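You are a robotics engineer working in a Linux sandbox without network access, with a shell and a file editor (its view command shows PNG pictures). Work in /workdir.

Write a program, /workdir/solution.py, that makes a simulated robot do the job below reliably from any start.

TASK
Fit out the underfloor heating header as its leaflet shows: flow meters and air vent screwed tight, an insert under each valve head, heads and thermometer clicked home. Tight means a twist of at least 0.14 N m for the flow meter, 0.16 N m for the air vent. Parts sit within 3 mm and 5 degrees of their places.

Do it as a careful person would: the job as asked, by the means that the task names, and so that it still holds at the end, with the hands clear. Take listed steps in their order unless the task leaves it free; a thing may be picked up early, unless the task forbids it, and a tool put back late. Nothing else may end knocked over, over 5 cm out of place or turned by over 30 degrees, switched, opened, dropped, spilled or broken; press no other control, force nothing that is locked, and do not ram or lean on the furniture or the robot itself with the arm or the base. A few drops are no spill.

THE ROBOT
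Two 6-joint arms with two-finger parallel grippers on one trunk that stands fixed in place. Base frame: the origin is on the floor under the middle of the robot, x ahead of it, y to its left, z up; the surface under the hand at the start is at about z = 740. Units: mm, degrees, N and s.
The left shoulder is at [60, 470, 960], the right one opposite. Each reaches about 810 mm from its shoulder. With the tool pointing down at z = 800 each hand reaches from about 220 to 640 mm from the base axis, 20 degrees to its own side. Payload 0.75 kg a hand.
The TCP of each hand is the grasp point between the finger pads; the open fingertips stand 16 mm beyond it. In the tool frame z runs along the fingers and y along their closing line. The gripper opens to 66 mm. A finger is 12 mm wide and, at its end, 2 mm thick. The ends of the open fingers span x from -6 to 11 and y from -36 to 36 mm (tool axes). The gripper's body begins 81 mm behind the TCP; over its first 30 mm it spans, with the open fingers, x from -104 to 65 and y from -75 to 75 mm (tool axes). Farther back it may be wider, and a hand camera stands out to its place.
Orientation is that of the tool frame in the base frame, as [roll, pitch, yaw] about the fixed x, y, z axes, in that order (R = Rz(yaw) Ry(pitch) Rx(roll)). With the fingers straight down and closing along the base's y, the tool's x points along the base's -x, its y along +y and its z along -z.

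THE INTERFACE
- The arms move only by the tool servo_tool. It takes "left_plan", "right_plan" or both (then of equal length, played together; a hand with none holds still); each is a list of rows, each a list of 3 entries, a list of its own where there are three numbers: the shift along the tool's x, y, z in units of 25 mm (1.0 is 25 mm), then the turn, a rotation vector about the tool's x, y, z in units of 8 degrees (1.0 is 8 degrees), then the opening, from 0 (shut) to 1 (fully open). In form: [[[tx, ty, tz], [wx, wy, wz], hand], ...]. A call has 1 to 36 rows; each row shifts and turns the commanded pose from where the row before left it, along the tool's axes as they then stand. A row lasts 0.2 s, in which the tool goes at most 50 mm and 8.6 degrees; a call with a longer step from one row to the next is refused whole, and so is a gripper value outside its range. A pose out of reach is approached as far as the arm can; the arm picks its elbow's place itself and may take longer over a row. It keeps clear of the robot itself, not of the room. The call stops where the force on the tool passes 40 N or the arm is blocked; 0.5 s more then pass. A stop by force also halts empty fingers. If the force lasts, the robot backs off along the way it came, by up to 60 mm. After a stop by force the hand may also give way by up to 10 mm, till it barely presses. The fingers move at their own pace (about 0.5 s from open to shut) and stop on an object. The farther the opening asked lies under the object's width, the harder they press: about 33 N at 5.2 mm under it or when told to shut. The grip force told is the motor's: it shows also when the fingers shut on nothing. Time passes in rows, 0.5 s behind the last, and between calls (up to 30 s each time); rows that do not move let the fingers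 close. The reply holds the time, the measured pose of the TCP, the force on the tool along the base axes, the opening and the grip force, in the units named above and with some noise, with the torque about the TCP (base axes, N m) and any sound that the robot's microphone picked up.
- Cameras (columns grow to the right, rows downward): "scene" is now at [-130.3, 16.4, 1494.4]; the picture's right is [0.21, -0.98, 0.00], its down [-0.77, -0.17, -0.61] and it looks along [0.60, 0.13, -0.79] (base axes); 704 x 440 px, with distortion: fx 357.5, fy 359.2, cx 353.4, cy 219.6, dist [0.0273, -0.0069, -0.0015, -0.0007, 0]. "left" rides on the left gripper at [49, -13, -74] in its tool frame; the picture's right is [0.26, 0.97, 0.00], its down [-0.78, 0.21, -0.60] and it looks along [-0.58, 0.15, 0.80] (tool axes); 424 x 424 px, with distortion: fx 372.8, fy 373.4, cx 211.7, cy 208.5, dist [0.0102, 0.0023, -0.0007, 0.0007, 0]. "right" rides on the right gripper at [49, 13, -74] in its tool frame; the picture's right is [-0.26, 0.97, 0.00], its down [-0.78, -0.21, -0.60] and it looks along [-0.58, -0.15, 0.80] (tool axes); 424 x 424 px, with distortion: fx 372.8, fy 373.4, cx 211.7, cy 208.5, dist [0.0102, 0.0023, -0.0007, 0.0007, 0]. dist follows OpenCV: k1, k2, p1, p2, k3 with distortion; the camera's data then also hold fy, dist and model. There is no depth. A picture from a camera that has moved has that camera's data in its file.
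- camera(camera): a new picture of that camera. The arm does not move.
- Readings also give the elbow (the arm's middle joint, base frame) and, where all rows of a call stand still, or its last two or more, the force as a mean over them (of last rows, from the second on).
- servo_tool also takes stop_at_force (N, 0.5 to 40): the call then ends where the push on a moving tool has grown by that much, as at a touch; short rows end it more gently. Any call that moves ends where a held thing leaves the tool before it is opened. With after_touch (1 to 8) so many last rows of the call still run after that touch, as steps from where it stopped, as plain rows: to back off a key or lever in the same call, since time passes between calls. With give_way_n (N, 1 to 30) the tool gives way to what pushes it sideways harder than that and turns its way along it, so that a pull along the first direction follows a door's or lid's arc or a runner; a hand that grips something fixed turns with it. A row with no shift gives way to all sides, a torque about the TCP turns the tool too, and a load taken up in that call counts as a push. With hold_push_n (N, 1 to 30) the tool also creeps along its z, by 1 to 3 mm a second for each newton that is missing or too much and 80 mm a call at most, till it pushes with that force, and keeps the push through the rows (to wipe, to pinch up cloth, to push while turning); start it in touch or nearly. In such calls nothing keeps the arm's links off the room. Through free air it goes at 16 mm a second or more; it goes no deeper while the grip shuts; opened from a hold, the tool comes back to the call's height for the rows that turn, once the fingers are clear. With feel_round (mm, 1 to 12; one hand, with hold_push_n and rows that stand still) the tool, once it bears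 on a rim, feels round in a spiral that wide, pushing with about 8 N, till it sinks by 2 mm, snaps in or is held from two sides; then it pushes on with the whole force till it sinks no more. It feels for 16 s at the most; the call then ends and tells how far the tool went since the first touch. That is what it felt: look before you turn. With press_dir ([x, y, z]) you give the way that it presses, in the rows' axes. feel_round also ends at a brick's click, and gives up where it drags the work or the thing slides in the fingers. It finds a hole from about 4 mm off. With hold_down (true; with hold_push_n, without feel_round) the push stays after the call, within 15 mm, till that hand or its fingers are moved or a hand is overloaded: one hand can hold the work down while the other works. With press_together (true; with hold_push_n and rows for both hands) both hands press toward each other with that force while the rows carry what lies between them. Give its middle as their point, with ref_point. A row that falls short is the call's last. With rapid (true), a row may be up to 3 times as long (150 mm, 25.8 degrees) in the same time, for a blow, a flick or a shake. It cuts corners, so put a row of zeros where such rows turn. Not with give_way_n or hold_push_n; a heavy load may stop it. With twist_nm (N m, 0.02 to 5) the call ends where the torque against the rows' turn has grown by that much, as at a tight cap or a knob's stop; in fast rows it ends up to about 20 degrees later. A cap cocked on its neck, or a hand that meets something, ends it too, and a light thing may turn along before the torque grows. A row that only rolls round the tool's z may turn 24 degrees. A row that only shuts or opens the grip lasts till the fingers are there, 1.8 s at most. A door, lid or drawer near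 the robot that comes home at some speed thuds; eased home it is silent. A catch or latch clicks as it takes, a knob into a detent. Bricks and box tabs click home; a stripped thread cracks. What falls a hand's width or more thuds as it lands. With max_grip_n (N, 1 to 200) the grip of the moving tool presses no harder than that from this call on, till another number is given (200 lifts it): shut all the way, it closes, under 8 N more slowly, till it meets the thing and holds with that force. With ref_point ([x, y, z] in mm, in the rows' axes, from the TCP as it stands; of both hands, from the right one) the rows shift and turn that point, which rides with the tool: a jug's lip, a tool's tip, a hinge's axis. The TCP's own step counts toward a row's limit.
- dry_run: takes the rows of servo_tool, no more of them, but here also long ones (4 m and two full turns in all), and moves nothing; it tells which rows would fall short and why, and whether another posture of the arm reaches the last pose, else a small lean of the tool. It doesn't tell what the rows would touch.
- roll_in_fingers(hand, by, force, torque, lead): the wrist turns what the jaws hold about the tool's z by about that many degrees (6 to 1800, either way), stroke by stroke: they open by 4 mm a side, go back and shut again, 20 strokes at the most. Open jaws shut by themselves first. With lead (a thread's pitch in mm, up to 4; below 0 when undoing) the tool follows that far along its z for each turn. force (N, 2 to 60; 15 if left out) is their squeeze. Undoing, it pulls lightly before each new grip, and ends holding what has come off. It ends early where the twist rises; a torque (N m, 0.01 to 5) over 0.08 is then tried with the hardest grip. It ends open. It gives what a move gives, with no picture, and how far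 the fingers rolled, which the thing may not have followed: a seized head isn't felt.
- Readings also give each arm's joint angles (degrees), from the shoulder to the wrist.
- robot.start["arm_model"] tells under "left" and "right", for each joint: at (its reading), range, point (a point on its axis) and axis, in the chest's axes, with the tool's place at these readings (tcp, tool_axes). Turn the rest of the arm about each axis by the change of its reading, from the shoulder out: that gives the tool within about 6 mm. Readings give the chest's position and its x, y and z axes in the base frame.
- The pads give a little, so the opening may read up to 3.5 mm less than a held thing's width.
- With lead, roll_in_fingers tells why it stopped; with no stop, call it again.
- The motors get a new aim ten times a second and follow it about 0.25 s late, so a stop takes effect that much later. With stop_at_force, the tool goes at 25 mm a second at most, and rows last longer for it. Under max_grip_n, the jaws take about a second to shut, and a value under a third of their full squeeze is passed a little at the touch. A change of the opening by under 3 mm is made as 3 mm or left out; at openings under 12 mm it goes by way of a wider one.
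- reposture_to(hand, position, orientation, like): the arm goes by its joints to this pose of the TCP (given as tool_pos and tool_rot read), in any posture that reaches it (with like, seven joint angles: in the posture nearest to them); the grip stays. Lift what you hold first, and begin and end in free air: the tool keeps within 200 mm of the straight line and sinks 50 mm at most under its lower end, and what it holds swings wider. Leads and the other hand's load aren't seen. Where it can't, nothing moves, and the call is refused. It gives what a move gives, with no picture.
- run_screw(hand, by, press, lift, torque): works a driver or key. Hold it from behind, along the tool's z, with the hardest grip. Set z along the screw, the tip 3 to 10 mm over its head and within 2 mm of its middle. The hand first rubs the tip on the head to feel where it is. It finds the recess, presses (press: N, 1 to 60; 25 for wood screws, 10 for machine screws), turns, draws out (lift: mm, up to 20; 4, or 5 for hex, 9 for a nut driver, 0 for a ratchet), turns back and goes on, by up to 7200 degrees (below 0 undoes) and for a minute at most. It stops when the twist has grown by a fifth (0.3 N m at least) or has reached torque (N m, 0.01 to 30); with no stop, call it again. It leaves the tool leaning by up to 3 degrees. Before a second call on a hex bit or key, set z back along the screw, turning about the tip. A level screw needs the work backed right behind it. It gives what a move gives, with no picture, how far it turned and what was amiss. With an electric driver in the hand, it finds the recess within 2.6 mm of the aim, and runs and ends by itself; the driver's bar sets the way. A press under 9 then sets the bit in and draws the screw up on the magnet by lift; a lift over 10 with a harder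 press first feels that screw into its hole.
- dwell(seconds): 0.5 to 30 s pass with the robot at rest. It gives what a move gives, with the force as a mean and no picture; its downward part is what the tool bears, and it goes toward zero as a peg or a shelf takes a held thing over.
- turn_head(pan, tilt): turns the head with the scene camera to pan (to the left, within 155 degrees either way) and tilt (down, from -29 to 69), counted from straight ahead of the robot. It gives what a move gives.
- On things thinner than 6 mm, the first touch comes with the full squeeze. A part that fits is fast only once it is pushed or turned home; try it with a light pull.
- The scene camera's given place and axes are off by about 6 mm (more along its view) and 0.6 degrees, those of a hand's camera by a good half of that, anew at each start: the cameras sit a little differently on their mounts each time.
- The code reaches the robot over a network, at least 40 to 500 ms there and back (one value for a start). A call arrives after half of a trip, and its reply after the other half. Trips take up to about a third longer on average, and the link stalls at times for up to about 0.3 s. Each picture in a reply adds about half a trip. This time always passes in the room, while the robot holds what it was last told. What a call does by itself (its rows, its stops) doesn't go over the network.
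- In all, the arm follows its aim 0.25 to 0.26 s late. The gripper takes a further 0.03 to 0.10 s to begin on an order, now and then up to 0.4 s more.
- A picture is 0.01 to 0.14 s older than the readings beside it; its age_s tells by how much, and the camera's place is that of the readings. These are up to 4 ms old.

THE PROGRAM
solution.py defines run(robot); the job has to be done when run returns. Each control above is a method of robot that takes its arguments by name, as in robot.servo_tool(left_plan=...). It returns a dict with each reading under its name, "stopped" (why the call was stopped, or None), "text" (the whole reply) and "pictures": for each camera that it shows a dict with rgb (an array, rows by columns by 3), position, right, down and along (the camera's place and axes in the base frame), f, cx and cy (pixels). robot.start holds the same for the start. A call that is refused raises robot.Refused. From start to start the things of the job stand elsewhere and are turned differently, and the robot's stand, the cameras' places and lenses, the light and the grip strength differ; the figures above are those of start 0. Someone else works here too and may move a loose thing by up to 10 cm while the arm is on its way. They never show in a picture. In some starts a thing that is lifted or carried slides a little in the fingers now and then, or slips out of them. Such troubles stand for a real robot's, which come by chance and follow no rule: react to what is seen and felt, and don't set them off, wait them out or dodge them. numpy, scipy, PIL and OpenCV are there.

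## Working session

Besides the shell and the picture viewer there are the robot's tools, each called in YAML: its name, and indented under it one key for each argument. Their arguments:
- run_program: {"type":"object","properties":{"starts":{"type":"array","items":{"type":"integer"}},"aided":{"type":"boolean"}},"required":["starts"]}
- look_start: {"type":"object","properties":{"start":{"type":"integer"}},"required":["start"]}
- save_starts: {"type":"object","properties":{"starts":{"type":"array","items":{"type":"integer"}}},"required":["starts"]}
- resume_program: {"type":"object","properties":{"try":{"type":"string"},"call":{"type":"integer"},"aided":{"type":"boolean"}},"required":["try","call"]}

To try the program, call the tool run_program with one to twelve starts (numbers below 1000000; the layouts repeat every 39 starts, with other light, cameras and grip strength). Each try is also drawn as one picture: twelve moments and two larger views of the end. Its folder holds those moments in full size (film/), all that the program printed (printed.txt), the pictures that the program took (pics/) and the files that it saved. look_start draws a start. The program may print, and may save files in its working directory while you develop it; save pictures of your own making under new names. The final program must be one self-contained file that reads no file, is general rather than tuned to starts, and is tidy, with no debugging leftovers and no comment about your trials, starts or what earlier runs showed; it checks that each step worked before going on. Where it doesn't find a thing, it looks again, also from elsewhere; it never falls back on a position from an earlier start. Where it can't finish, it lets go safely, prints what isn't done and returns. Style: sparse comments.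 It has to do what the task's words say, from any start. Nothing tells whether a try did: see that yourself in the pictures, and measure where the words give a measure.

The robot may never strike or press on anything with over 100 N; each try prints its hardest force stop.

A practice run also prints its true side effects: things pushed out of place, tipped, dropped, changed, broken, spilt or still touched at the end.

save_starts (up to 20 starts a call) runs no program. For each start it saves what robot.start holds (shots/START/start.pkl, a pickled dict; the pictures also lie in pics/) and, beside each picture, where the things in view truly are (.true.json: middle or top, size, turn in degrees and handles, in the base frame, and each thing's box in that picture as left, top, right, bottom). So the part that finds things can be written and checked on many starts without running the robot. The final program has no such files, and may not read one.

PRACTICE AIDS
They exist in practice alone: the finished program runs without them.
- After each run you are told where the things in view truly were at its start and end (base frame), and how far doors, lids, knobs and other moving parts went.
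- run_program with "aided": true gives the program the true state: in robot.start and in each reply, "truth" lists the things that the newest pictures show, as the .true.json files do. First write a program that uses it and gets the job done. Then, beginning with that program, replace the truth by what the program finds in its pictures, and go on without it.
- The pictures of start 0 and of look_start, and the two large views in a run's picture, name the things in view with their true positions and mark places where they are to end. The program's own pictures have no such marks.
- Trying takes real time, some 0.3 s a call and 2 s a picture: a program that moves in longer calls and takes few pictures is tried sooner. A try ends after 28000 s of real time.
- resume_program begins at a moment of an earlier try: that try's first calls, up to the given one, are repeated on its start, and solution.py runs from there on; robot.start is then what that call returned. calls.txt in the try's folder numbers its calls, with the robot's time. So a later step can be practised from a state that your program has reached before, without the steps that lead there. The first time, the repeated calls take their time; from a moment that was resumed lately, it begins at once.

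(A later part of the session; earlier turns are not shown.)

```bash
cd /workdir && cat src/e_arm.py src/f_calib.py
```

```text
# ---------------------------------------------------------------- the arms

OPEN = 66.0
BACK = pose(None, [0, 0, -45])
PER_ROW = np.array([3.0, 2.5, 3.0, 5.0, 4.0, 6.0])
REVERSAL = np.array([0.03, 0.08, 0.06, 0.2, 0.1, 0.2])
FLIP_COST = np.array([0.4, 2.0, 0.7, 0.3, 0.5, 0.1])
STIFFNESS = np.array([2.0, 4.4, 5.1, 0.9, 1.6, 0.21])  # N m for each degree that a joint lags


def lattice(corners, step):
    """Points on the faces of a six-sided block; its corners are given in the order of itertools.product."""
    c = np.reshape(corners, (2, 2, 2, 3)).astype(float)
    counts = [int(np.ceil(norm(np.diff(c, axis=k), axis=-1).max() / step)) + 1 for k in range(3)]
    f = grid(*(np.linspace(0, 1, n) for n in counts))
    f = f[np.isin(f, (0, 1)).any(1)]
    w = np.stack([1 - f, f], -1)
    return np.einsum("ni,nj,nk,ijkc->nc", w[:, 0], w[:, 1], w[:, 2], c)


@functools.lru_cache(None)
def hull(opening, side):
    """Points on the hand, the room that each of them needs, and the hand's bulky pieces with their need."""
    def block(xs, ys, zs):
        return np.array(list(itertools.product(xs, ys, zs)), float)

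    def prism(corners, ys):
        return np.array([(x, y, z) for x, z in corners for y in ys], float)

    finger = [(fingers(opening, -14)[0].corners, 6.5, 0.0),
              (np.vstack([fingers(opening, -20)[0].corners[4:], fingers(opening)[0].corners[4:]]), 13, 2.0),
              (block((-27, 27), opening / 2 + np.array([4, 27]), (-62, -42)), 18, 2.0)]
    blocks = finger + [(corners * [1, -1, 1], step, need) for corners, step, need in finger] + [
        (block((-28, 24), (-75, 75), (-100, -70)), 26, 4.0), (block((-38, 38), (-36, 36), (-235, -130)), 36, 8.0),
        (prism([(46, -76), (56, -68), (53, -89), (63, -79)], -15 * side + np.array([-11, 11])), 12, 4.0),
        (prism([(-58, -117), (-98, -99), (-67, -138), (-109, -119)], (-23, 23)), 23, 11.0)]
    points = [lattice(corners, step) for corners, step, _ in blocks]
    needs = np.repeat([need for _, _, need in blocks], [len(P) for P in points])
    return np.vstack(points), needs, [(Facets(HAND, corners), need) for corners, step, need in blocks if step > 15]


class Slack:
    """Learns how far friction and weight leave each joint behind its command, for either way of moving.

    The last term is the drift of the command since it was last known."""

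    def __init__(self):
        self.x = np.array([[0, 0, 0.13, 0, 0], [0, -1.6, 0.5, 0.75, 0], [-0.3, 0, 0.1, 0.3, 0],
                           [0, -0.3, 0.2, 0, 0], [0.05, -0.45, 0.22, 0, 0], [0, 0, 0.15, 0, 0]])
        self.P = np.tile(np.diag(np.square([0.1, 0.2, 0.08, 0.15, 0.1])), (6, 1, 1))

    @staticmethod
    def terms(load, way):
        return np.stack([np.ones_like(load), load, way, way * np.abs(load), np.ones_like(load)], -1)

    def lag(self, load, way):
        return np.sum(self.terms(load, way) * self.x, -1)

    def doubt(self, amount):
        self.P[:, 4, 4] += np.square(amount)

    def reset(self, amount):
        self.x[:, 4] = self.P[:, 4] = self.P[:, :, 4] = 0
        self.doubt(amount)

    def learn(self, load, way, lag, noise):
        a = self.terms(load, way)
        Pa = np.einsum("jkl,jl->jk", self.P, a)
        miss = lag - self.lag(load, way)
        spread = np.maximum(np.sum(a * Pa, 1), np.square(miss / 2))
        Pa[:, 4] += spread - np.sum(a * Pa, 1)
        self.P[:, 4, 4] += spread - np.einsum("jk,jkl,jl->j", a, self.P, a)
        gain = Pa / (spread + noise ** 2)[:, None]
        self.x += gain * miss[:, None]
        self.P -= gain[:, :, None] * Pa[:, None]


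class Arm:
    """Poses and joint angles are the true ones: the readings plus the calibrated offsets."""

    def __init__(self, robot, name):
        self.robot, self.name, self.side = robot, name, 1 if name == "left" else -1
        self.chain = Chain(robot.start["arm_model"][name], robot.start["chest position"])
        self.offset, self.slack, self.way, self.lead = np.zeros(6), Slack(), np.zeros(6), np.zeros(6)
        self.take(robot.start)
        self.command, self.synced, self.goal = self.read, False, self.q
        self.given_mount = self.mount = inv(self.read) @ camera_pose(robot.start["pictures"][name])
        self.first_view = View(robot.start["pictures"][name], self.mount)
        self.opening, self.force, self.heard = OPEN, 200, ""

    def take(self, reply):
        self.reply, self.overloaded = reply, "force" in str(reply.get("stopped"))
        turned = Rotation.from_euler("xyz", reply[self.name + "_tool_rot"], degrees=True).as_matrix()
        self.read = pose(turned, reply[self.name + "_tool_pos"])
        self.width = reply[self.name + "_grip_width"]
        rough = np.array(reply[self.name + "_joint angles"])[JOINTS]
        fine = self.chain.inverse(self.read)
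        self.angles = fine if np.all(np.abs(fine - rough) < 2) else rough

    @property
    def q(self):
        return self.angles + self.offset

    @property
    def T(self):
        return self.chain.forward(self.q)

    def solve(self, T):
        return self.chain.inverse(T)

    def ease(self, q):
        """Degrees to the nearest joint limit, stretched elbow or straight wrist."""
        q = q - self.offset
        low, high = np.maximum(self.chain.limits[:, 0] + 4, [-110, -60, 24, -170, 12, -170]), self.chain.limits[:, 1] - 5
        return np.nan_to_num(np.minimum(q - low, high - q).min(-1), nan=-99.0)

    def look(self):
        picture = self.robot.camera(camera=self.name)["pictures"][self.name]
        angles = self.chain.inverse(camera_pose(picture) @ inv(self.given_mount))
        if 0.03 < np.abs(angles - self.angles).max() < 5:
            self.angles = angles
        T = self.T
        view = View(picture, T @ self.mount, [Body(fingers(self.width, -62, 0.5), T)])
        dbg_set(view, call=self.robot.n, name=self.name)
        return view

    def send(self, aims, **options):
        """Plays commanded poses, one a row. Returns whether they were all played."""
        rows, last = [], self.command
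        for aim in aims:
            x = twist_of(inv(last) @ aim)
            n = int(max(norm(x[:3]) / 48, norm(x[3:]) / 8.4)) + 1
            for T in blend(last, aim, np.arange(1, n + 1) / n):
                x, last = twist_of(inv(last) @ T), T
                rows.append([(x[:3] / 25).tolist(), (x[3:] / 8).tolist(), self.opening / OPEN])
        for k in range(0, len(rows), 36):
            self.take(self.robot.servo_tool(**{self.name + "_plan": rows[k:k + 36]}, max_grip_n=self.force, **options))
            self.heard += str(self.reply.get("heard"))
            if self.reply["stopped"] or "out of reach" in self.reply["text"]:
                self.slack.reset(0.3)
                self.command, self.way, self.goal, self.lead = self.at_rest(), np.zeros(6), self.q, np.zeros(6)
                self.synced = False
                return False
        self.command = last
        return True

    def at_rest(self):
        """The command under which the arm stays where it is and pushes on nothing."""
        return self.chain.forward(self.angles + self.slack.lag(self.chain.load(self.q), np.zeros(6)))

    def reposture(self, T):
        rot = Rotation.from_matrix(T[:3, :3]).as_euler("xyz", degrees=True)
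        with contextlib.suppress(self.robot.Refused):
            self.take(self.robot.reposture_to(hand=self.name, position=T[:3, 3].tolist(), orientation=rot.tolist(),
                                              like=self.reply[self.name + "_joint angles"]))
            self.command, self.synced, self.way = T, True, np.zeros(6)

    def sync(self):
        """Makes the command known again; in free air only."""
        if not self.synced or np.abs(self.slack.x[:, 4] * [2, 1, 1, 0.4, 1, 0.4]).max() > 0.6:
            self.slack.reset(0.1)
            self.reposture(self.at_rest())

    def creep(self, Q):
        """Goes on in small repostures while the arm is so stretched that mere friction reads as a large force.

        Returns whether it got anywhere."""
        before = self.q
        for q in itertools.takewhile(lambda _: self.q[2] < 45, Q[:15]):
            self.reposture(self.chain.forward(q - self.offset + self.slack.lag(self.chain.load(q), np.sign(q - self.q))))
            dbg('   creep', self.q - q, self.reply['stopped'])
            if self.reply["stopped"] or np.abs(q - self.q).max() > 2:
                break
        return np.abs(self.q - before).max() > 0.2

    def play(self, Q, free=True, push=0.0, rest=0, **options):
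        """Follows joint angles, one set a row, with the command led by the joints' slack.

        In touch (not `free`) the path goes on from the last one's end, wherever the hand has got to,
        and the command may lead further, so as to push down with `push` newtons."""
        Q, before = np.vstack([self.q if free else self.goal, Q]), self.angles
        ways, way, turned = [], self.way, Q[0]
        for q in Q[1:]:
            moves = (np.abs(q - turned) > REVERSAL) | ((q - turned) * way > 0)
            way, turned = np.where(moves, np.sign(q - turned), way), np.where(moves, q, turned)
            ways.append(way)
        ways = np.array(ways[:1] + ways)
        lead = -push * np.degrees(self.chain.jacobian(Q[-1])[2]) / 1000 / STIFFNESS
        aims = Q - self.offset + self.slack.lag(self.chain.load(Q), ways) + np.linspace(self.lead, lead, len(Q))
        moved = np.abs(np.diff(Q, axis=0)).sum(0)
        if free and self.synced:
            aims = np.where(moved < 0.01, np.nan_to_num(self.chain.inverse(self.command) - aims[-1]) + aims, aims)
        aims = np.vstack([aims[int(np.array_equal(ways[0], self.way)):]] + [aims[-1]] * rest)
        done = self.send(self.chain.forward(aims), **options)
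        if done:
            self.goal, self.way, self.lead = Q[-1], way, lead
            if free:
                self.slack.doubt(0.1 + 0.015 * np.sqrt(moved.max()))
                slid = (moved > 0.01) & (((self.angles - before) * way > 0.05) | (moved > 1) | ((Q[-1] - self.q) * way > 0.05))
                self.slack.learn(self.chain.load(self.q), way, aims[-1] - self.angles, np.where(slid, 0.05, 99.0))
        return done

    def relax(self):
        """Takes back any push, so that the hand stays where it is when it lets go."""
        self.goal, self.way, self.lead = self.q, np.zeros(6), np.zeros(6)
        self.send(blend(self.command, self.at_rest(), [0.5, 1]))

    def torque(self, point):
        """The twist on the hand about the upright through a point."""
        force, torque = (np.array(self.reply[self.name + key]) for key in ("_ft_force", "_wrist_torque"))
        return (torque + np.cross(self.T[:3, 3] - point, force) / 1000)[2]

    def paced(self, Q, pace=1.0, least=1):
        """Rows along a path of joint angles, slow enough for friction to stay under the force limit."""
        steps = np.abs(np.diff(Q, axis=0)) / PER_ROW
        steps[:, 2] *= np.clip(45 / (Q[1:, 2] - 20), 1, 3)
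        time = np.r_[0, np.cumsum(np.maximum(steps.max(1) / pace, least / len(steps)))]
        rows = np.linspace(0, time[-1], int(time[-1] + 0.99) + 1)[1:]
        return np.stack([np.interp(rows, time, q) for q in Q.T], -1)

    def follow(self, path, least=1, free=True, **options):
        """Goes through the poses that `path` gives from where the hand is; in free air it tries again after a stop."""
        for pace in (1.0, 0.5, 0.3, None, 0.3):
            Q = self.solve(path(self.T if free else self.chain.forward(self.goal), np.linspace(0, 1, 41)))
            if self.ease(Q[1:]).min() < -9 or np.isnan(Q).any():
                raise Trouble("a move leaves the arm's reach")
            if pace:
                done = self.play(self.paced(Q, 1.3 * pace, least), free, **options)
                if done or not free or not self.overloaded:
                    return done
            elif not self.creep(self.paced(Q, 0.6)):
                break
        raise Trouble("the arm is stopped")

    def move(self, T, step=6.0, free=True, rows=1, **options):
        """Goes straight to a pose, `step` mm a row."""
        x = twist_of(inv(self.T if free else self.chain.forward(self.goal)) @ T)
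        least = int(max(norm(x[:3]), 3 * norm(x[3:])) / step) + rows
        return self.follow(lambda start, shares: blend(start, T, shares), least, free, **options)

    def swing(self, T, by, **options):
        """Goes round the upright through a pose's origin; `by` is the tool's pose in that frame."""
        def path(start, shares):
            spin = bearing((inv(T) @ start @ inv(by))[:3, 0])
            return spun(T, spin * (1 - shares)) @ blend(inv(spun(T, spin)) @ start, by, np.minimum(4 * shares, 1))
        return self.follow(path, 3, rest=1, **options)

    def error(self, T):
        return np.r_[T[:3, 3] - self.T[:3, 3], turn_of(T[:3, :3] @ self.T[:3, :3].T)]

    def nudge(self, T, point, weight):
        """A small correction of a point of the tool, in which as few joints as possible reverse."""
        arm, e, J = self.T[:3, :3] @ point, self.error(T), self.chain.jacobian(self.q)
        e[:3] += np.cross(np.radians(e[3:]), arm)
        J[:3] += np.cross(np.radians(J[3:].T), arm).T
        A, b, way = np.vstack([J * weight[:, None], 0.15 * np.eye(6)]), np.r_[e * weight, np.zeros(6)], np.where(self.way < 0, -1, 1)
        options = []
        for flips in [(), *itertools.combinations((0, 2, 3, 4, 5), 1), *itertools.combinations((0, 2, 3, 4, 5), 2)]:
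            sign = np.where(np.isin(range(6), flips), -way, way)
            step, miss = nnls(A * sign, b)
            options.append((miss ** 2 + sum(FLIP_COST[j] ** 2 for j in flips), tuple(step * sign)))
        return self.play([self.q + min(options)[1]])

    def home(self):
        return self.solve(pose(np.diag([-1.0, 1, -1]), [300, 400 * self.side, 1020]))

    def hand(self, opening, force=200):
        self.opening, self.force = float(np.clip(opening, 0, OPEN)), force
        self.send([self.command])

    def room(self, T, bodies, opening=None, load=None, cap=30.0):
        """The least room round the hand, and round points that it carries, at each pose."""
        points, needs, bulk = hull(round(self.width if opening is None else opening), self.side)
        if load is not None:
            points, needs = np.vstack([points, load]), np.r_[needs, np.zeros(len(load))]
        poses = T.reshape(-1, 4, 4)
        chunks = np.array_split(poses, len(poses) // 300 + 1)
        room = np.concatenate([(gaps(apply(c, points), bodies, cap + 11) - needs).min(-1) for c in chunks])
        # a slim top could slip between the points
        tops = np.array([apply(b.T, (b.kind.length - 6) * EZ) for b in bodies if isinstance(b, Part)])
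        for piece, need in bulk if len(tops) else ():
            room = np.minimum(room, piece.distance(apply(inv(poses), tops)).min(-1) - 8 - need)
        return room.reshape(T.shape[:-2])

    def back_off(self, bodies):
        """Lets go and draws the hand out from between things."""
        if self.room(self.T, bodies) < 20:
            self.relax()
            self.hand(max(self.width + 6, self.opening), 20)
            with contextlib.suppress(Trouble):
                self.move(self.T @ BACK, 4)

    def route(self, q, bodies, load, pace):
        """A way by the joints, with the shoulder raised as far as obstacles ask."""
        lift, best = np.array([0, 1.0, 0, 0, 0, 0]), None
        ends = self.room(self.chain.forward(np.array([self.q, q])), bodies, load=load)
        for a, b in sorted(itertools.product((0, 5, 11, 20, 32), repeat=2), key=sum):
            stops = [self.q, self.q - a * lift, q - b * lift, q]
            legs = [np.linspace(u, v, 12) for u, v in zip(stops, stops[1:]) if norm(u - v) > 1e-6]
            Q = np.vstack([self.paced(leg, pace) for leg in legs] or [q[None]])
            T = self.chain.forward(Q)
            way = np.cumsum(norm(np.diff(T[:, :3, 3], axis=0, prepend=self.T[None, :3, 3]), axis=1))
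            need = np.minimum(25, np.minimum(ends[0] - 2 + way / 6, ends[1] - 2 + (way[-1] - way) / 6))
            spare = (self.room(T, bodies, load=load) - need).min()
            if best is None or spare > best[0]:
                best = spare, Q
            if spare >= 0:
                break
        if best[0] < -20:
            raise Trouble("no free way for the arm")
        return best[1]

    def travel(self, q, bodies, load=None, pace=1.0):
        for slower in (1.0, 0.6, 0.4):
            self.sync()
            if self.play(self.route(q, bodies, load, pace * slower), rest=1):
                return
            if not self.overloaded:
                break
            self.creep(self.route(q, bodies, load, 0.6))
        raise Trouble("the arm was stopped on its way")


class Press:
    """Sinks a point of the tool along the upright through its place at pose T, and keeps it from drifting aside."""

    def __init__(self, arm, T, point):
        self.arm, self.T, self.point = arm, T, point
        self.bias, self.low, self.force = np.zeros(6), np.inf, 0.0
        arm.heard = ""

    @property
    def off(self):
        return apply(self.arm.T, self.point) - apply(self.T, self.point)

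    @property
    def clicked(self):
        return "snap" in self.arm.heard or "click" in self.arm.heard

    @property
    def aim(self):
        R = turn(self.bias[3:]) @ self.T[:3, :3]
        return pose(R, apply(self.T, self.point) + self.bias[:3] + self.low * EZ - R @ self.point)

    def step(self, gain=0.5):
        """Returns whether the push may go on."""
        error = np.r_[-self.off[:2], 0, self.arm.error(self.T)[3:]]
        gain /= 1 + self.force / 20
        self.bias = np.clip(self.bias + gain * np.sign(error) * np.maximum(np.abs(error) - 0.5, 0), -5, 5)
        self.low = min(self.low, self.off[2] - 2.5)
        done = self.arm.move(self.aim, 1.5, False, 2, push=self.force, rest=1)
        felt = self.arm.reply[self.arm.name + "_ft_force"]
        dbg('     F', self.force, 'off', self.off, 'bias', self.bias[:3], felt, self.arm.width)
        return done and felt[2] < 33

    def touch(self, height, lean):
        """Comes down on a top that stands so high and leans so far aside, and from then on aims to set it upright."""
        self.T = shifted(self.T, lean)
        self.sink(height - 2, 0)
        self.sink(height + 2.5, 5)
        self.T = shifted(self.T, np.r_[self.off[:2], 0] - lean)
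        self.force = 7.5
        self.step(0)

    def rock(self, reach=3.5):
        """Circles under the push, so that what is cocked can settle."""
        self.force, self.bias[:2] = min(self.force, 22.5), self.bias[:2] / 2
        circle = np.r_[0.5, np.ones(15), 0.6, 0.3, 0][:, None] * reach * heading(40.0 * np.arange(19))
        Q = self.arm.solve(shifted(self.aim, circle))
        if np.isfinite(Q).all():
            self.arm.play(Q, False, self.force, 1)
        dbg('     rocked', self.off, self.arm.reply[self.arm.name + "_ft_force"])

    def sink(self, height, most):
        """Pushes harder whenever it stalls, up to `most` newtons. Returns whether it clicked or got down so far."""
        for _ in range(45):
            before = self.off[2]
            if before < height or self.clicked or self.force > most or not self.step():
                break
            if before - self.off[2] < 0.6:
                self.force += 2.5
        return self.off[2] < height or self.clicked

    def settle(self):
        """Pushes a little harder, until it sinks no more."""
        for k in range(5):
            before = self.off[2]
            self.force += 2.5
            if not self.step() or k and before - self.off[2] < 0.2:
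                break
# ---------------------------------------------------------------- calibration

def hand_poses(rng, n, tilts):
    """Random orientations of the tool, tilted from straight down by so many degrees."""
    lean = turn(heading(rng.uniform(0, 360, n)) * rng.uniform(*tilts, n)[:, None])
    return lean @ about(EZ, rng.uniform(0, 360, n)) @ np.diag([-1.0, 1, -1])


def viewpoints(arm, rng, target, distances, tilts, n=1500):
    """Reachable poses that put the target into the free part of the hand camera's picture."""
    R = hand_poses(rng, n, tilts)
    ray = unit(np.c_[rng.uniform(-0.1, 0.1, n), rng.uniform(-0.22, 0.02, n), np.ones(n)])
    seen = apply(arm.mount, ray * rng.uniform(*distances, n)[:, None])
    T = pose(R, target - (R @ seen[..., None])[..., 0])
    q = arm.solve(T)
    ok = (arm.ease(q) > 6) & (q[:, 2] > 38) & (np.abs(q[:, 3]) < 110) & (np.abs(q[:, 5]) < 150)
    return T[ok], q[ok]


def tour(start, postures):
    """The postures in an order with little travel."""
    order, left = [start], list(postures)
    while left:
        order.append(left.pop(int(np.argmin([np.abs((q - order[-1]) / PER_ROW).max() for q in left]))))
    return order[1:]


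class Calibration:
    """Finds the header's pose, the joints' offsets and the cameras' mounts from views of the header and the fingers."""

    SPREAD = np.r_[25, 25, 4, 2, np.tile(np.r_[[2.5] * 6, 3, 3, 5, 0.4, 0.4, 0.4], 2)]

    def __init__(self, arms, header):
        self.arms, self.header, self.guess = arms, header, header.T[:3, 3] * [1, 1, 0] + TOP * EZ
        self.x, self.sights, self.tips = np.zeros(28), [[] for _ in arms], [None for _ in arms]

    @staticmethod
    def whiten(information, floor):
        spread = np.linalg.inv(information + 1e-4 * np.eye(6)) + np.diag(np.square(floor))
        return np.linalg.cholesky(np.linalg.inv(spread)).T

    def unpack(self, x):
        own = x[4:].reshape(2, 12)
        mounts = [arm.given_mount @ twist(p[6:]) for arm, p in zip(self.arms, own)]
        return pose(about(EZ, x[3]), self.guess + x[:3]), own[:, :6], mounts

    def misfit(self, x):
        header, offsets, mounts = self.unpack(x)
        out = [x / self.SPREAD]
        for arm, offset, mount, sights, tips in zip(self.arms, offsets, mounts, self.sights, self.tips):
            if tips:
                out.append(tips[1] @ twist_of(inv(mount) @ tips[0]))
            if sights:
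                angles, seen, weight = map(np.array, zip(*sights))
                E = inv(arm.chain.forward(angles + offset) @ mount) @ header @ seen
                out.append((weight @ np.c_[E[:, :3, 3], turn_of(E[:, :3, :3])][..., None]).ravel())
        return np.concatenate(out)

    def solve(self):
        self.x = least_squares(self.misfit, self.x, loss="soft_l1", f_scale=1.5, x_scale=self.SPREAD).x
        self.header.T, offsets, mounts = self.unpack(self.x)
        for arm, offset, mount in zip(self.arms, offsets, mounts):
            arm.offset, arm.mount = offset, mount

    def see_fingers(self, arm, views):
        hand, backdrop = Body(fingers(arm.width, -55)), [Body([box(PAPER, (-900, 900), (-900, 900), (200, 210))])]
        views = [view.moved(arm.given_mount, ()) for view in views]
        limits = dict(spread=(3, 3, 5, 0.4, 0.4, 0.4), pivot=arm.given_mount, near=np.eye(4))
        shifts = grid(span(9, 0.75), span(9, 0.75), span(12, 2)) @ arm.given_mount[:3, :3].T
        acquire(views[0], hand, pose(None, shifts), backdrop, **limits)
        agreement, information = fit(hand, views, backdrop, passes=((4, 2.5), (3, 1.5)), **limits)
        if agreement > 0.3:
            floor = [0.25, 0.25, 0.4, 0.15, 0.15, 0.15]
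            self.tips[self.arms.index(arm)] = inv(hand.T) @ arm.given_mount, self.whiten(information / len(views), floor)
            self.solve()
        return agreement

    def see_header(self, arm, view, others, doubt):
        """Adds a view in which the header may be off by `doubt` degrees."""
        body = Body(HEADER, self.header.T)
        if doubt > 1:
            turns = grid(span(doubt, 0.6), span(doubt, 0.6), span(min(doubt, 6), 2))
            poses = view.T @ pose(turn(turns)) @ inv(view.T) @ body.T
            agreement, information = acquire(view, body, poses, others, spread=(40, 40, 40, 8, 8, 8), pivot=view.T)
        else:
            agreement, information = fit(body, [view], others, (3, 3, 3, 1, 1, 1), ((6, 4), (4, 2.5), (3, 1.5)), view.T)
        if agreement > 0.24:
            sight = arm.angles, inv(body.T) @ view.T, self.whiten(information, [0.2, 0.2, 0.2, 0.06, 0.06, 0.06])
            self.sights[self.arms.index(arm)].append(sight)
            self.solve()
        return agreement

    def best_views(self, arm, rng, bodies, count):
        """Postures that tell most about the offsets."""
        middle = apply(self.header.T, np.array([-10, 30.0 * arm.side, 55]))
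        T, q = viewpoints(arm, rng, middle, (190, 300), (0, 65), 2500)
        eyes = (T @ arm.mount)[:, :3, 3]
        ok = (arm.room(T, bodies, OPEN, cap=60) > 45) & (unit(eyes - middle)[:, 2] > 0.45)
        q = q[ok]
        camera = arm.chain.forward(q) @ arm.mount
        moved = [arm.chain.forward(q + e) @ arm.mount for e in np.eye(6)] + [camera @ twist(e) for e in np.eye(6)]
        moved += [shifted(camera, e) for e in np.eye(3)]
        E = inv(camera) @ np.array(moved)
        A = np.concatenate([E[..., :3, 3] / 0.6, turn_of(E[..., :3, :3].reshape(-1, 3, 3)).reshape(15, -1, 3) / 0.12], -1)
        gains, known, chosen = np.einsum("ank,bnk->nab", A, A), np.diag(1 / np.square([2.5] * 6 + [0.3] * 6 + [20, 20, 3])), []
        for _ in range(min(count, len(q))):
            k = np.linalg.slogdet(known + gains)[1].argmax()
            known, gains[k] = known + gains[k], 0
            chosen.append(q[k])
        return tour(arm.q, chosen)
```

```bash
cd /workdir && cat src/g_find.py src/h_plan.py
```

```text
# ---------------------------------------------------------------- finding loose things

# material: log brightness, warmth and purpleness as against the table, and their spreads
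TONES = {
    TABLE: (-0.1, 0.03, 0.0, 0.28, 0.07, 0.035), BRASS: (-0.2, 1.25, -0.55, 0.4, 0.33, 0.18),
    BORE: (-1.2, 2.1, -0.8, 0.5, 0.6, 0.35), STEEL: (0.2, 0.39, -0.03, 0.48, 0.2, 0.08),
    RED: (-0.25, 1.4, 0.92, 0.35, 0.3, 0.25), BLUE: (-0.27, -0.6, 0.14, 0.36, 0.27, 0.09),
    WOOD: (0.05, 0.82, -0.16, 0.45, 0.1, 0.05), WHITE: (0.72, 0.29, -0.01, 0.27, 0.08, 0.035),
    GREY: (0.0, 0.29, -0.01, 0.33, 0.09, 0.04), BLACK: (-0.8, 0.28, 0.0, 0.5, 0.14, 0.06),
    GLASS: (0.33, 0.28, 0.01, 0.22, 0.1, 0.06), PAPER: (0.6, 0.33, -0.02, 0.45, 0.12, 0.06),
    HAND: (-0.8, 0.35, -0.01, 0.4, 0.12, 0.05), MAT: (-0.1, 0.29, -0.39, 0.28, 0.08, 0.05),
    OTHER: (0.0, 0.5, 0.0, 0.9, 0.7, 0.45),
}
TONE = np.array([TONES[m] for m in sorted(TONES)], np.float32)
TONE_AXES = np.array([[1 / 3, 1, 1], [1 / 3, 0, -2], [1 / 3, -1, 1]], np.float32)
TABLE_TONE = np.array([4.5, -0.19, -0.02], np.float32)


class Evidence:
    """How much better each material explains a view's colours than the things known to be there, from -1 to 1."""

    def __init__(self, view, bodies):
        self.view, shape = view, tuple((view.size[::-1] + 1) // 2)
        self.rays = view.rays(2.0 * grid(range(shape[0]), range(shape[1]))[:, ::-1])
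        depth, stuff, _, _ = (x.reshape(shape) for x in cast(bodies + view.cover, view.eye, self.rays))
        self.depth = cv2.erode(np.where(stuff == OTHER, 0, depth).astype(np.float32), np.ones((3, 3)))
        tone = np.log(view.rgb[::2, ::2] + 4) @ TONE_AXES - TABLE_TONE
        for reach in (0.3, 0.15):
            table = (stuff == TABLE) & np.all(np.abs(tone) < [3 * reach, reach, 0.1], -1)
            if table.sum() > 300:
                tone -= np.median(tone[table], 0)
        likely = -3.5 * np.log1p(np.square((tone[:, :, None] - TONE[:, :3]) / TONE[:, 3:]).sum(-1) / 4)
        likely -= np.log(TONE[:, 3:]).sum(1)
        known = np.dstack([cv2.dilate((stuff == m).astype(np.uint8), np.ones((3, 3))) > 0 for m in range(len(TONE))])
        known[..., BRASS] |= known[..., STEEL] | known[..., BORE]
        known[..., [TABLE, MAT]] = True
        usual = np.maximum(np.where(known, likely, -99).max(-1), likely[..., OTHER] - 1)
        self.gain = np.tanh((likely - np.maximum(usual, likely[..., WOOD])[..., None]) / 3)
        self.gain[..., WOOD] = np.tanh((likely[..., WOOD] - np.maximum(usual, likely[..., BRASS])) / 3)
        self.gain[..., TABLE] = -self.gain[..., [BRASS, RED, BLUE, WHITE, GLASS, BLACK]].max(-1)

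    def cover(self, parts):
        """Keeps the colours of these parts from counting for anything behind them."""
        self.depth = np.minimum(self.depth, cast(parts, self.view.eye, self.rays)[0].reshape(self.depth.shape))

    def at(self, P, stuff):
        """The gain at these points, and how much it counts."""
        X = (P - self.view.eye) @ self.view.T[:3, :3]
        uv, distance = self.view.pixels(X), norm(X, axis=-1)
        u, v = np.moveaxis(np.clip(np.round(uv / 2), 0, np.array(self.depth.shape[::-1]) - 1).astype(int), -1, 0)
        shown = self.view.inside(uv) & (X[..., 2] > 20) & (distance < self.depth[v, u] + 6)
        return self.gain[v, u, stuff], shown * np.minimum(self.view.f[0] / distance, 1.5) ** 2

    def sees(self, P, rim=0):
        X = (P - self.view.eye) @ self.view.T[:3, :3]
        return self.view.inside(self.view.pixels(X), -rim) & (X[..., 2] > 20)


def fused(proofs, P, stuff):
    gain, weight = np.moveaxis([proof.at(P, stuff) for proof in proofs], 1, 0)
    return (gain * weight).sum(0) / (weight.sum(0) + 0.02)


def likeness(kind, poses, proofs, stuff=None):
    """How well the colours suit a part (or that material) at each pose, from -1 to 1, and how much of it is seen."""
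    middles, axes = apply(poses, kind.middle[None])[:, 0], poses[:, :3, 2]
    total, seen, best = np.zeros((3, len(poses)))
    for proof in proofs:
        i = np.flatnonzero(proof.sees(middles, 90))
        to = unit(proof.view.eye - middles[i])
        y = unit(np.cross(axes[i], to))
        k = np.round(angle(axes[i], to) / 10).astype(int)
        P = middles[i, None] + kind.sides[0][k] @ np.stack([np.cross(y, axes[i]), y, axes[i]], 1)
        gain, weight = proof.at(P, kind.sides[1][k] if stuff is None else stuff)
        total[i] += (gain * weight).mean(1)
        seen[i] += weight.mean(1)
        best[i] = np.maximum(best[i], (weight > 0).mean(1))
    return np.array([total / (seen + 0.02), best])


def refit(part, proofs, others, doubt=4.0, rise=2.5, lean=6.0):
    """Fits a part that is off by about `doubt` mm in the best views of it, and rates the result."""
    ring = part.middle + 12 * heading(np.arange(0, 360, 60))
    views = [p.view for p in sorted(proofs, key=lambda p: -p.at(ring, 0)[1].sum())[:3] if p.sees(part.middle, 20)]
    part.quality = 0.0
    if views:
        scale = min(v.f[0] / norm(v.eye - part.middle) for v in views)
        passes = [(r, r * 0.6) for r in (18, 10, 6) if r < 2.5 * doubt * scale] + [(4, 2.2), (3, 1.5)]
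        agreement = fit(part, views, others, (doubt, doubt, rise, lean, lean, 2 * lean), passes, pose(None, part.middle))[0]
        like, shown = likeness(part.kind, part.T[None], proofs)[:, 0]
        part.quality = (like + 1.5 * min(agreement, 0.65)) / 2 * min(shown / 0.65, 1)
    return part


def candidates(kind, proofs, spots, others, count):
    """The likeliest parts of a kind that lie on these spots."""
    colours = np.argsort(-np.bincount(kind.sides[1].ravel()))[:1 + (kind is THERMOMETER)]
    poses, found = [], []
    for tilt in kind.rests:
        height = apply(kind.resting(tilt), kind.middle)
        seeds = spots[np.max([fused(proofs, spots + height, m) for m in colours], 0) > 0.15]
        yaws = np.arange(0, 360 if tilt % 180 else 1, 15.0)
        poses.append(kind.resting(tilt, yaws[:, None], seeds[None]).reshape(-1, 4, 4))
    poses = np.concatenate(poses)
    like, shown = np.concatenate([likeness(kind, p, proofs) for p in np.array_split(poses, len(poses) // 4000 + 1)], 1)
    scores, middles = like * np.minimum(shown / 0.65, 1), apply(poses, kind.middle[None])[:, 0]
    while len(found) < count and scores.max(initial=0) > 0.25:
        here = norm(middles - middles[scores.argmax()], axis=1) < 0.8 * kind.width
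        tried, local = [], np.where(here, scores, -1)
        while local.max() > 0.7 * scores.max() and len(tried) < 4:
            T = poses[local.argmax()]
            local[angle(poses[:, :3, 2], T[:3, 2]) < 35] = -1
            tried.append(refit(Part(kind, T), proofs, others))
        found.append(max(tried, key=lambda part: part.quality))
        scores[here] = -1
    return found


def overlap(a, b):
    core = apply(a.T, np.linspace(0.2, 0.8, 5)[:, None] * a.kind.length * EZ)
    return gaps(core, [b]).min() < 2


def find_parts(proofs, spots, others):
    """The parts that may lie on these spots, the better and larger ones first."""
    found = [p for kind in KINDS for p in candidates(kind, proofs, spots, others, len(kind.places) + 3) if p.quality > 0.5]
    return sorted(found, key=lambda p: -p.quality * p.kind.sides[2].max() ** 0.3)


def read_dial(part, proofs, others):
    """Turns a thermometer's x axis to its blue triangle. Returns whether that is seen."""
    P = grid(span(18, 0.5), span(18, 0.5), [part.kind.length])
    P = P[norm(P[:, :2], axis=1) < 18]
    above = [p for p in proofs if angle(p.view.eye - part.middle, part.axis) < 72 and p.sees(part.middle)]
    blue = P[fused(above, apply(part.T, P), BLUE) > 0.3] if above else []
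    if len(blue) > 30:
        dial = Body(part.pieces + [TRIANGLE], spun(part.T, bearing(np.median(blue, 0))))
        view = min((p.view for p in above), key=lambda v: norm(v.eye - part.middle))
        face = dial.T @ pose(None, part.kind.length * EZ)
        fit(dial, [view], others, (0.5, 0.5, 0.5, 0.5, 0.5, 8), ((6, 4), (4, 2.5), (3, 1.5)), face)
        part.T = spun(part.T, bearing(dial.T[:3, 0] @ part.T[:3, :3]))
    return len(blue) > 30


def find_blocks(proofs, frame, others):
    """The wooden blocks on the table."""
    xs, ys = np.arange(-250, 260, 3.0), span(470, 3.0)
    P = apply(frame, grid(xs, ys, [20]))
    mask = (fused(proofs, P, WOOD) > 0.2) & (gaps(P - 12 * EZ, others[:2]) > 2)
    mask = cv2.morphologyEx(mask.reshape(len(xs), -1).astype(np.uint8), cv2.MORPH_OPEN, np.ones((5, 5)))
    count, labels = cv2.connectedComponents(mask)
    found = [(0.25, None)] * len(BLOCKS)
    for label in range(1, count):
        cells = np.argwhere(labels == label)
        (x, y), size, yaw = cv2.minAreaRect((3.0 * cells + [xs[0], ys[0]]).astype(np.float32))
        for k, pieces in enumerate(BLOCKS):
            full = np.ptp(pieces[0].corners, axis=0)[:2]
            if 0.4 < 9 * len(cells) / full.prod() < 1.4:
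                block = Body(pieces, frame @ pose(about(EZ, yaw + 90 * (size[0] > size[1])), [x, y, 0]))
                views = [p.view for p in proofs if p.sees(block.T[:3, 3], 30)]
                agreement = fit(block, views, others, (10, 10, 1, 0.3, 0.3, 8), ((16, 10), (8, 5), (5, 3), (3, 1.5)))[0]
                found[k] = max(found[k], (agreement, block), key=lambda f: f[0])
    return [block for _, block in found if block]
# ---------------------------------------------------------------- choosing grips

SPINS = np.arange(0, 360, 10.0)
SPARES = ((14, 0.0), (9, 0.5), (5, 1.5))
REGRASP, TWIDDLE = 4.0, 1.5
FINGERTIP = np.array([7.5, 0, 16.2])


def grip_pose(slant, height, depth):
    """The tool in a part's frame. At slant 0 it comes from the top; above 0 its camera faces the part's lower end."""
    R = about(EY, -np.asarray(slant)) @ np.diag([-1.0, 1, -1])
    return pose(R, np.multiply.outer(height, EZ) - 2 * R[..., 0] - np.asarray(depth)[..., None] * R[..., 2])


class Grips:
    """Ways to hold a kind of part, with a cost for being less safe; those that `fit` suit the header."""

    def __init__(self, kind):
        slants = np.r_[np.arange(20, 66, 3), np.arange(-150, 20, 10), np.arange(70, 151, 10)]
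        slant, which, depth = grid(slants, range(len(kind.grips)), (4, 7, 10, 13)).T
        height, width = np.array(kind.grips)[which].T
        G = grip_pose(slant, height, depth)
        ok = [gaps(apply(T, hull(w + 1, 1)[0]), [Body(kind.pieces)], 3).min() > -0.3 for T, w in zip(G, width)]
        self.G, self.width, self.slant = G[ok], width[ok], slant[ok]
        self.fit = (self.slant >= 20) & (self.slant <= 65) & (self.width == width[0])
        self.cost = (0.3 * which + ((depth - 4) / 7) ** 2 + (width != width[0]))[ok]
        self.cost[self.fit] += ((self.slant[self.fit] - (22 if kind is THERMOMETER else 42)) / 30) ** 2


grips_of = functools.lru_cache(None)(Grips)


def strain(arm, *poses):
    """A cost that grows as any of these poses nears the arm's limits."""
    Q = np.array([arm.solve(T) for T in poses])
    ease = np.where(np.ptp(Q, axis=0).max(-1) < 70, arm.ease(Q).min(0), -99)
    stretch = np.maximum(50 - Q[..., 2].min(0), 0) / 10
    return np.where(ease > -3, 2 * np.exp(-np.maximum(ease, -3) / 4) + stretch ** 2, np.inf)


def squeeze(room):
    """A cost that grows as the room round the hand runs out."""
    return np.where(room > -5, 3 * np.exp(-np.maximum(room, -5) / 1.7), np.inf)


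def cheapest(bound, extra, limit=np.inf):
    """The least of bound + extra(index), and its index; `extra` is asked only where it can matter."""
    order, best = np.argsort(bound, axis=None), (limit, None)
    for k in range(0, len(order), 100):
        i = order[k:k + 100]
        i = i[bound.flat[i] < best[0]]
        if not len(i):
            break
        total = bound.flat[i] + extra(*np.unravel_index(i, bound.shape))
        if total.min() < best[0]:
            best = total.min(), np.unravel_index(i[total.argmin()], bound.shape)
    return best


def rooms(arm, T, openings, bodies):
    room = np.zeros(len(T))
    for opening in np.unique(openings):
        room[openings == opening] = arm.room(T[openings == opening], bodies, opening, cap=9)
    return room


def table_strain(arm, T):
    """The cost of taking or leaving a thing on the table at these poses of the tool."""
    cost, slope = np.full(T.shape[:-2], np.inf), np.abs(T[..., 2, 1])
    ok = (slope < 0.72) & (T[..., 2, 2] < -0.35)
    cost[ok] = strain(arm, T[ok], T[ok] @ BACK, shifted(T[ok], 60 * EZ)) + 3 * slope[ok] ** 2 + 1 + T[ok][:, 2, 2]
    return cost


def seat_costs(arm, kind, seat, G, bodies, spins=SPINS):
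    """The cost of seating a part with each of these grips, for each turn of the grip round the part."""
    T = spun(shifted(seat, kind.thread * EZ), spins) @ G[:, None]
    cost = strain(arm, T, shifted(T, 45 * EZ), T @ BACK) + 3 * (angle(T[..., :3, 2], -EZ) > 75)
    ok = cost < min(cost.min() + 6, np.inf)
    cost[~ok] = np.inf
    if ok.any():
        cost[ok] += squeeze(arm.room(np.stack([T[ok], T[ok] @ BACK]), bodies, kind.grips[0][1] + 7, cap=9).min(0))
    return cost


def onward_costs(arm, kind, seat, bodies):
    """The same for all grips of a kind. The thermometer is best taken so that it goes in the right way round."""
    grips = grips_of(kind)
    cost = np.full((len(grips.G), len(SPINS)), np.inf)
    cost[grips.fit] = seat_costs(arm, kind, seat, grips.G[grips.fit], bodies)
    best = cost.min(1, keepdims=True)
    return np.minimum(cost, best + TWIDDLE) if kind is THERMOMETER else np.broadcast_to(best, cost.shape)


def levelled(part):
    """The part's pose, turned round its axis so that x points down where that is free to choose."""
    if part.kind is THERMOMETER:
        return part.T
    return spun(part.T, bearing(-part.T[2, :3]))


class Pick:
    """The best way for an arm to take a part, given what it costs to go on with each grip.

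    It is `ready` if the hand already stands before the part."""

    def __init__(self, arm, part, onward, bodies, limit=np.inf):
        grips = grips_of(part.kind)
        self.arm, self.part = arm, part
        T = spun(levelled(part), SPINS) @ grips.G[:, None]
        bound = grips.cost[:, None] + onward + part.misses / 2 + 4 * max(0.7 - part.quality, 0) + np.zeros(len(SPINS))
        away = inv(arm.T) @ T @ BACK
        near = (norm(away[..., :3, 3], axis=-1) < 25) & (np.trace(away[..., :3, :3], axis1=-2, axis2=-1) > 2.9)
        bound += 0.6 * ~near + sum(cost * (angle(T[..., :3, 2], z) < 25) for z, cost in part.barred)
        bound[bound < limit] += table_strain(arm, T[bound < limit])
        spare, care = np.array(SPARES).T

        def extra(g, k, s):
            openings, room = grips.width[g] + spare[s], np.full(len(g), np.inf)
            for back in blend(np.eye(4), BACK, np.linspace(0, 1, 4)):
                ok = room > -5
                room[ok] = np.minimum(room[ok], rooms(arm, T[g, k][ok] @ back, openings[ok], bodies))
            return squeeze(room)

        self.cost, index = cheapest(bound[..., None] + care, extra, limit)
        if index is None:
            self.cost = np.inf
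        else:
            g, k, s = index
            self.T, self.width, self.opening = T[g, k], grips.width[g], grips.width[g] + spare[s]
            self.ready = near[g, k]
            dbg_set(self, slant=grips.slant[g], g=g, onward=np.broadcast_to(onward, bound.shape)[g, k])

    @contextlib.contextmanager
    def on_trial(self):
        """Bars this way to the part, should the hand be stopped on it."""
        self.part.barred.append((self.T[:3, 2], 3))
        yield
        self.part.barred.pop()


def plan_pick(parts, onward, bodies_but, limit=25.0):
    """The best pick of any of the parts, be it one after which the part has to be taken anew. `onward` is by arm."""
    best = None
    for part, arm in itertools.product(parts, onward):
        pick = Pick(arm, part, onward[arm], bodies_but(part), limit)
        if pick.cost < limit:
            best, limit = pick, pick.cost
    least = min(cost.min() for cost in onward.values()) + REGRASP
    for part, arm in itertools.product(parts, onward) if least < limit else ():
        detour = least + 2 * part.moves + 0.7 * (onward[arm].min() + REGRASP > least + 1)
        pick = Pick(arm, part, detour, bodies_but(part), limit)
        if pick.cost < limit:
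            best, limit = pick, pick.cost
    return best


def plan_put(arm, part, held, spots, onward, bodies):
    """Where to lay a held part down so that it can be taken again with a grip that suits the header."""
    kind = part.kind
    lies = np.concatenate([kind.resting(tilt, np.arange(0, 360 if tilt % 180 else 1, 30.0)[:, None], spots[None])
                           .reshape(-1, 4, 4) for tilt in kind.rests])
    Q = spun(lies[:, None], np.arange(0, 360, 5.0)[None])
    puts = table_strain(arm, Q @ inv(held))
    T = Q[np.arange(len(Q)), puts.argmin(1)]
    bound = puts.min(1)
    ok = np.isfinite(bound)
    if ok.any():
        bound[ok] += squeeze(arm.room(T[ok] @ inv(held), bodies, arm.width + 12, cap=9))
    grips, again = grips_of(kind), np.full(len(T), np.inf)
    for other, cost in onward.items():
        cost = cost + grips.cost[:, None]
        g = np.flatnonzero(cost.min(1) < cost.min() + 2.5)
        g = g[np.unique(grips.slant[g], return_index=True)[1]][::2]
        for k in np.flatnonzero(bound < 12) if len(g) else ():
            tools = spun(levelled(Part(kind, T[k])), SPINS[::2]) @ grips.G[g, None]
            again[k] = min(again[k], (table_strain(other, tools) + cost[g, ::2]).min())
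    least = min(cost.min() for cost in onward.values())

    def extra(ks):
        direct = [min(Pick(a, Part(kind, T[k]), cost, bodies, least + 10).cost for a, cost in onward.items()) for k in ks]
        return np.minimum(direct, least + 12)

    order = np.argsort(bound + np.minimum(again, least + 12))[:12]
    total = bound[order] + extra(order)
    return T[order[total.argmin()]] if np.isfinite(total.min()) else None


def longest_swing(arms, part, bodies, elbow, least, daring):
    """The arm, the grip and the two ends of the longest swing round a standing part."""
    width, options, best = part.kind.grips[0][1], [], (least, None)
    heights = [h for h, w in part.kind.grips if w == width]
    steepest, ideal, leeway = (19, 22, 60) if part.kind is THERMOMETER else (25, 40, 150)
    for arm, slant, height, depth in itertools.product(arms, range(steepest, 66, 3), heights, (6, 10)):
        spins, G = bearing(part.foot - arm.chain.shoulder) + span(70, 2.0), grip_pose(slant, height, depth)
        Q = arm.solve(spun(pose(None, part.foot), spins) @ G)
        ok = (arm.ease(Q) > -2 * daring) & (Q[:, 2] > elbow)
        merit = 1 - 0.1 * (height != heights[0]) - 0.15 * (depth > 6) - abs(slant - ideal) / leeway
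        options.append((min(2 * ok.sum(), 80) * merit, merit, arm, G, spins, ok))
    for most, merit, arm, G, spins, ok in sorted(options, key=lambda o: -o[0]):
        if most > best[0]:
            ok[ok] = arm.room(spun(pose(None, part.foot), spins[ok]) @ G, bodies, width + 9, cap=5) > 1 - daring
            for a, b in spins[np.flatnonzero(np.diff(np.r_[0, ok, 0])).reshape(-1, 2) - [0, 1]]:
                if min(b - a, 80) * merit > best[0]:
                    best = min(b - a, 80) * merit, (arm, G, (a + b) / 2 + np.array([1, -1]) * min(b - a, 84) / 2)
    return best[1]


def plan_strokes(arms, part, bodies):
    """The same, with the elbow well bent and with room to spare where that can be had."""
    for demands in ((48, 42, 0), (42, 32, 0), (0, 17, 0), (0, 14, 1), (0, 11, 2), (0, 8, 3), (0, 5, 4)):
        found = longest_swing(arms, part, bodies, *demands)
        if found:
            return found
    raise Trouble("there is no room to turn the %s" % part.kind.name)


def plan_press(arms, kind, seat, bodies, avoid=()):
    """The arm, its pose with the fingertips on a seated part's face, and the pose from which it sees the part."""
    slants, best = np.arange(20, 63, 6.0), (np.inf,)
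    G = grip_pose(slants, kind.grips[0][0], 0 * slants + 4)
    V = spun(seat, SPINS) @ G[:, None] @ BACK
    T = spun(seat, SPINS) @ pose(G[:, :3, :3], kind.face[0] * EZ - G[:, :3, :3] @ FINGERTIP)[:, None]
    for arm in arms:
        bound = strain(arm, T, shifted(T, 25 * EZ), V) + slants[:, None] / 60
        bound += np.minimum(angle(T[..., :3, 2], arm.T[:3, 2]) / 40 + norm(V[..., :3, 3] - arm.T[:3, 3], axis=-1) / 300, 1)
        for z in avoid:
            bound += 3 * (angle(T[..., :3, 2], z) < 20)

        def extra(s, k):
            return squeeze(arm.room(T[s, k], bodies, kind.face[1], cap=9)) + squeeze(arm.room(V[s, k], bodies, OPEN, cap=9))

        cost, index = cheapest(bound, extra, best[0])
        if index:
            best = cost, arm, T[index], V[index]
    if len(best) == 1:
        raise Trouble("there is no room to press the %s" % kind.name)
    return best[1:]
```

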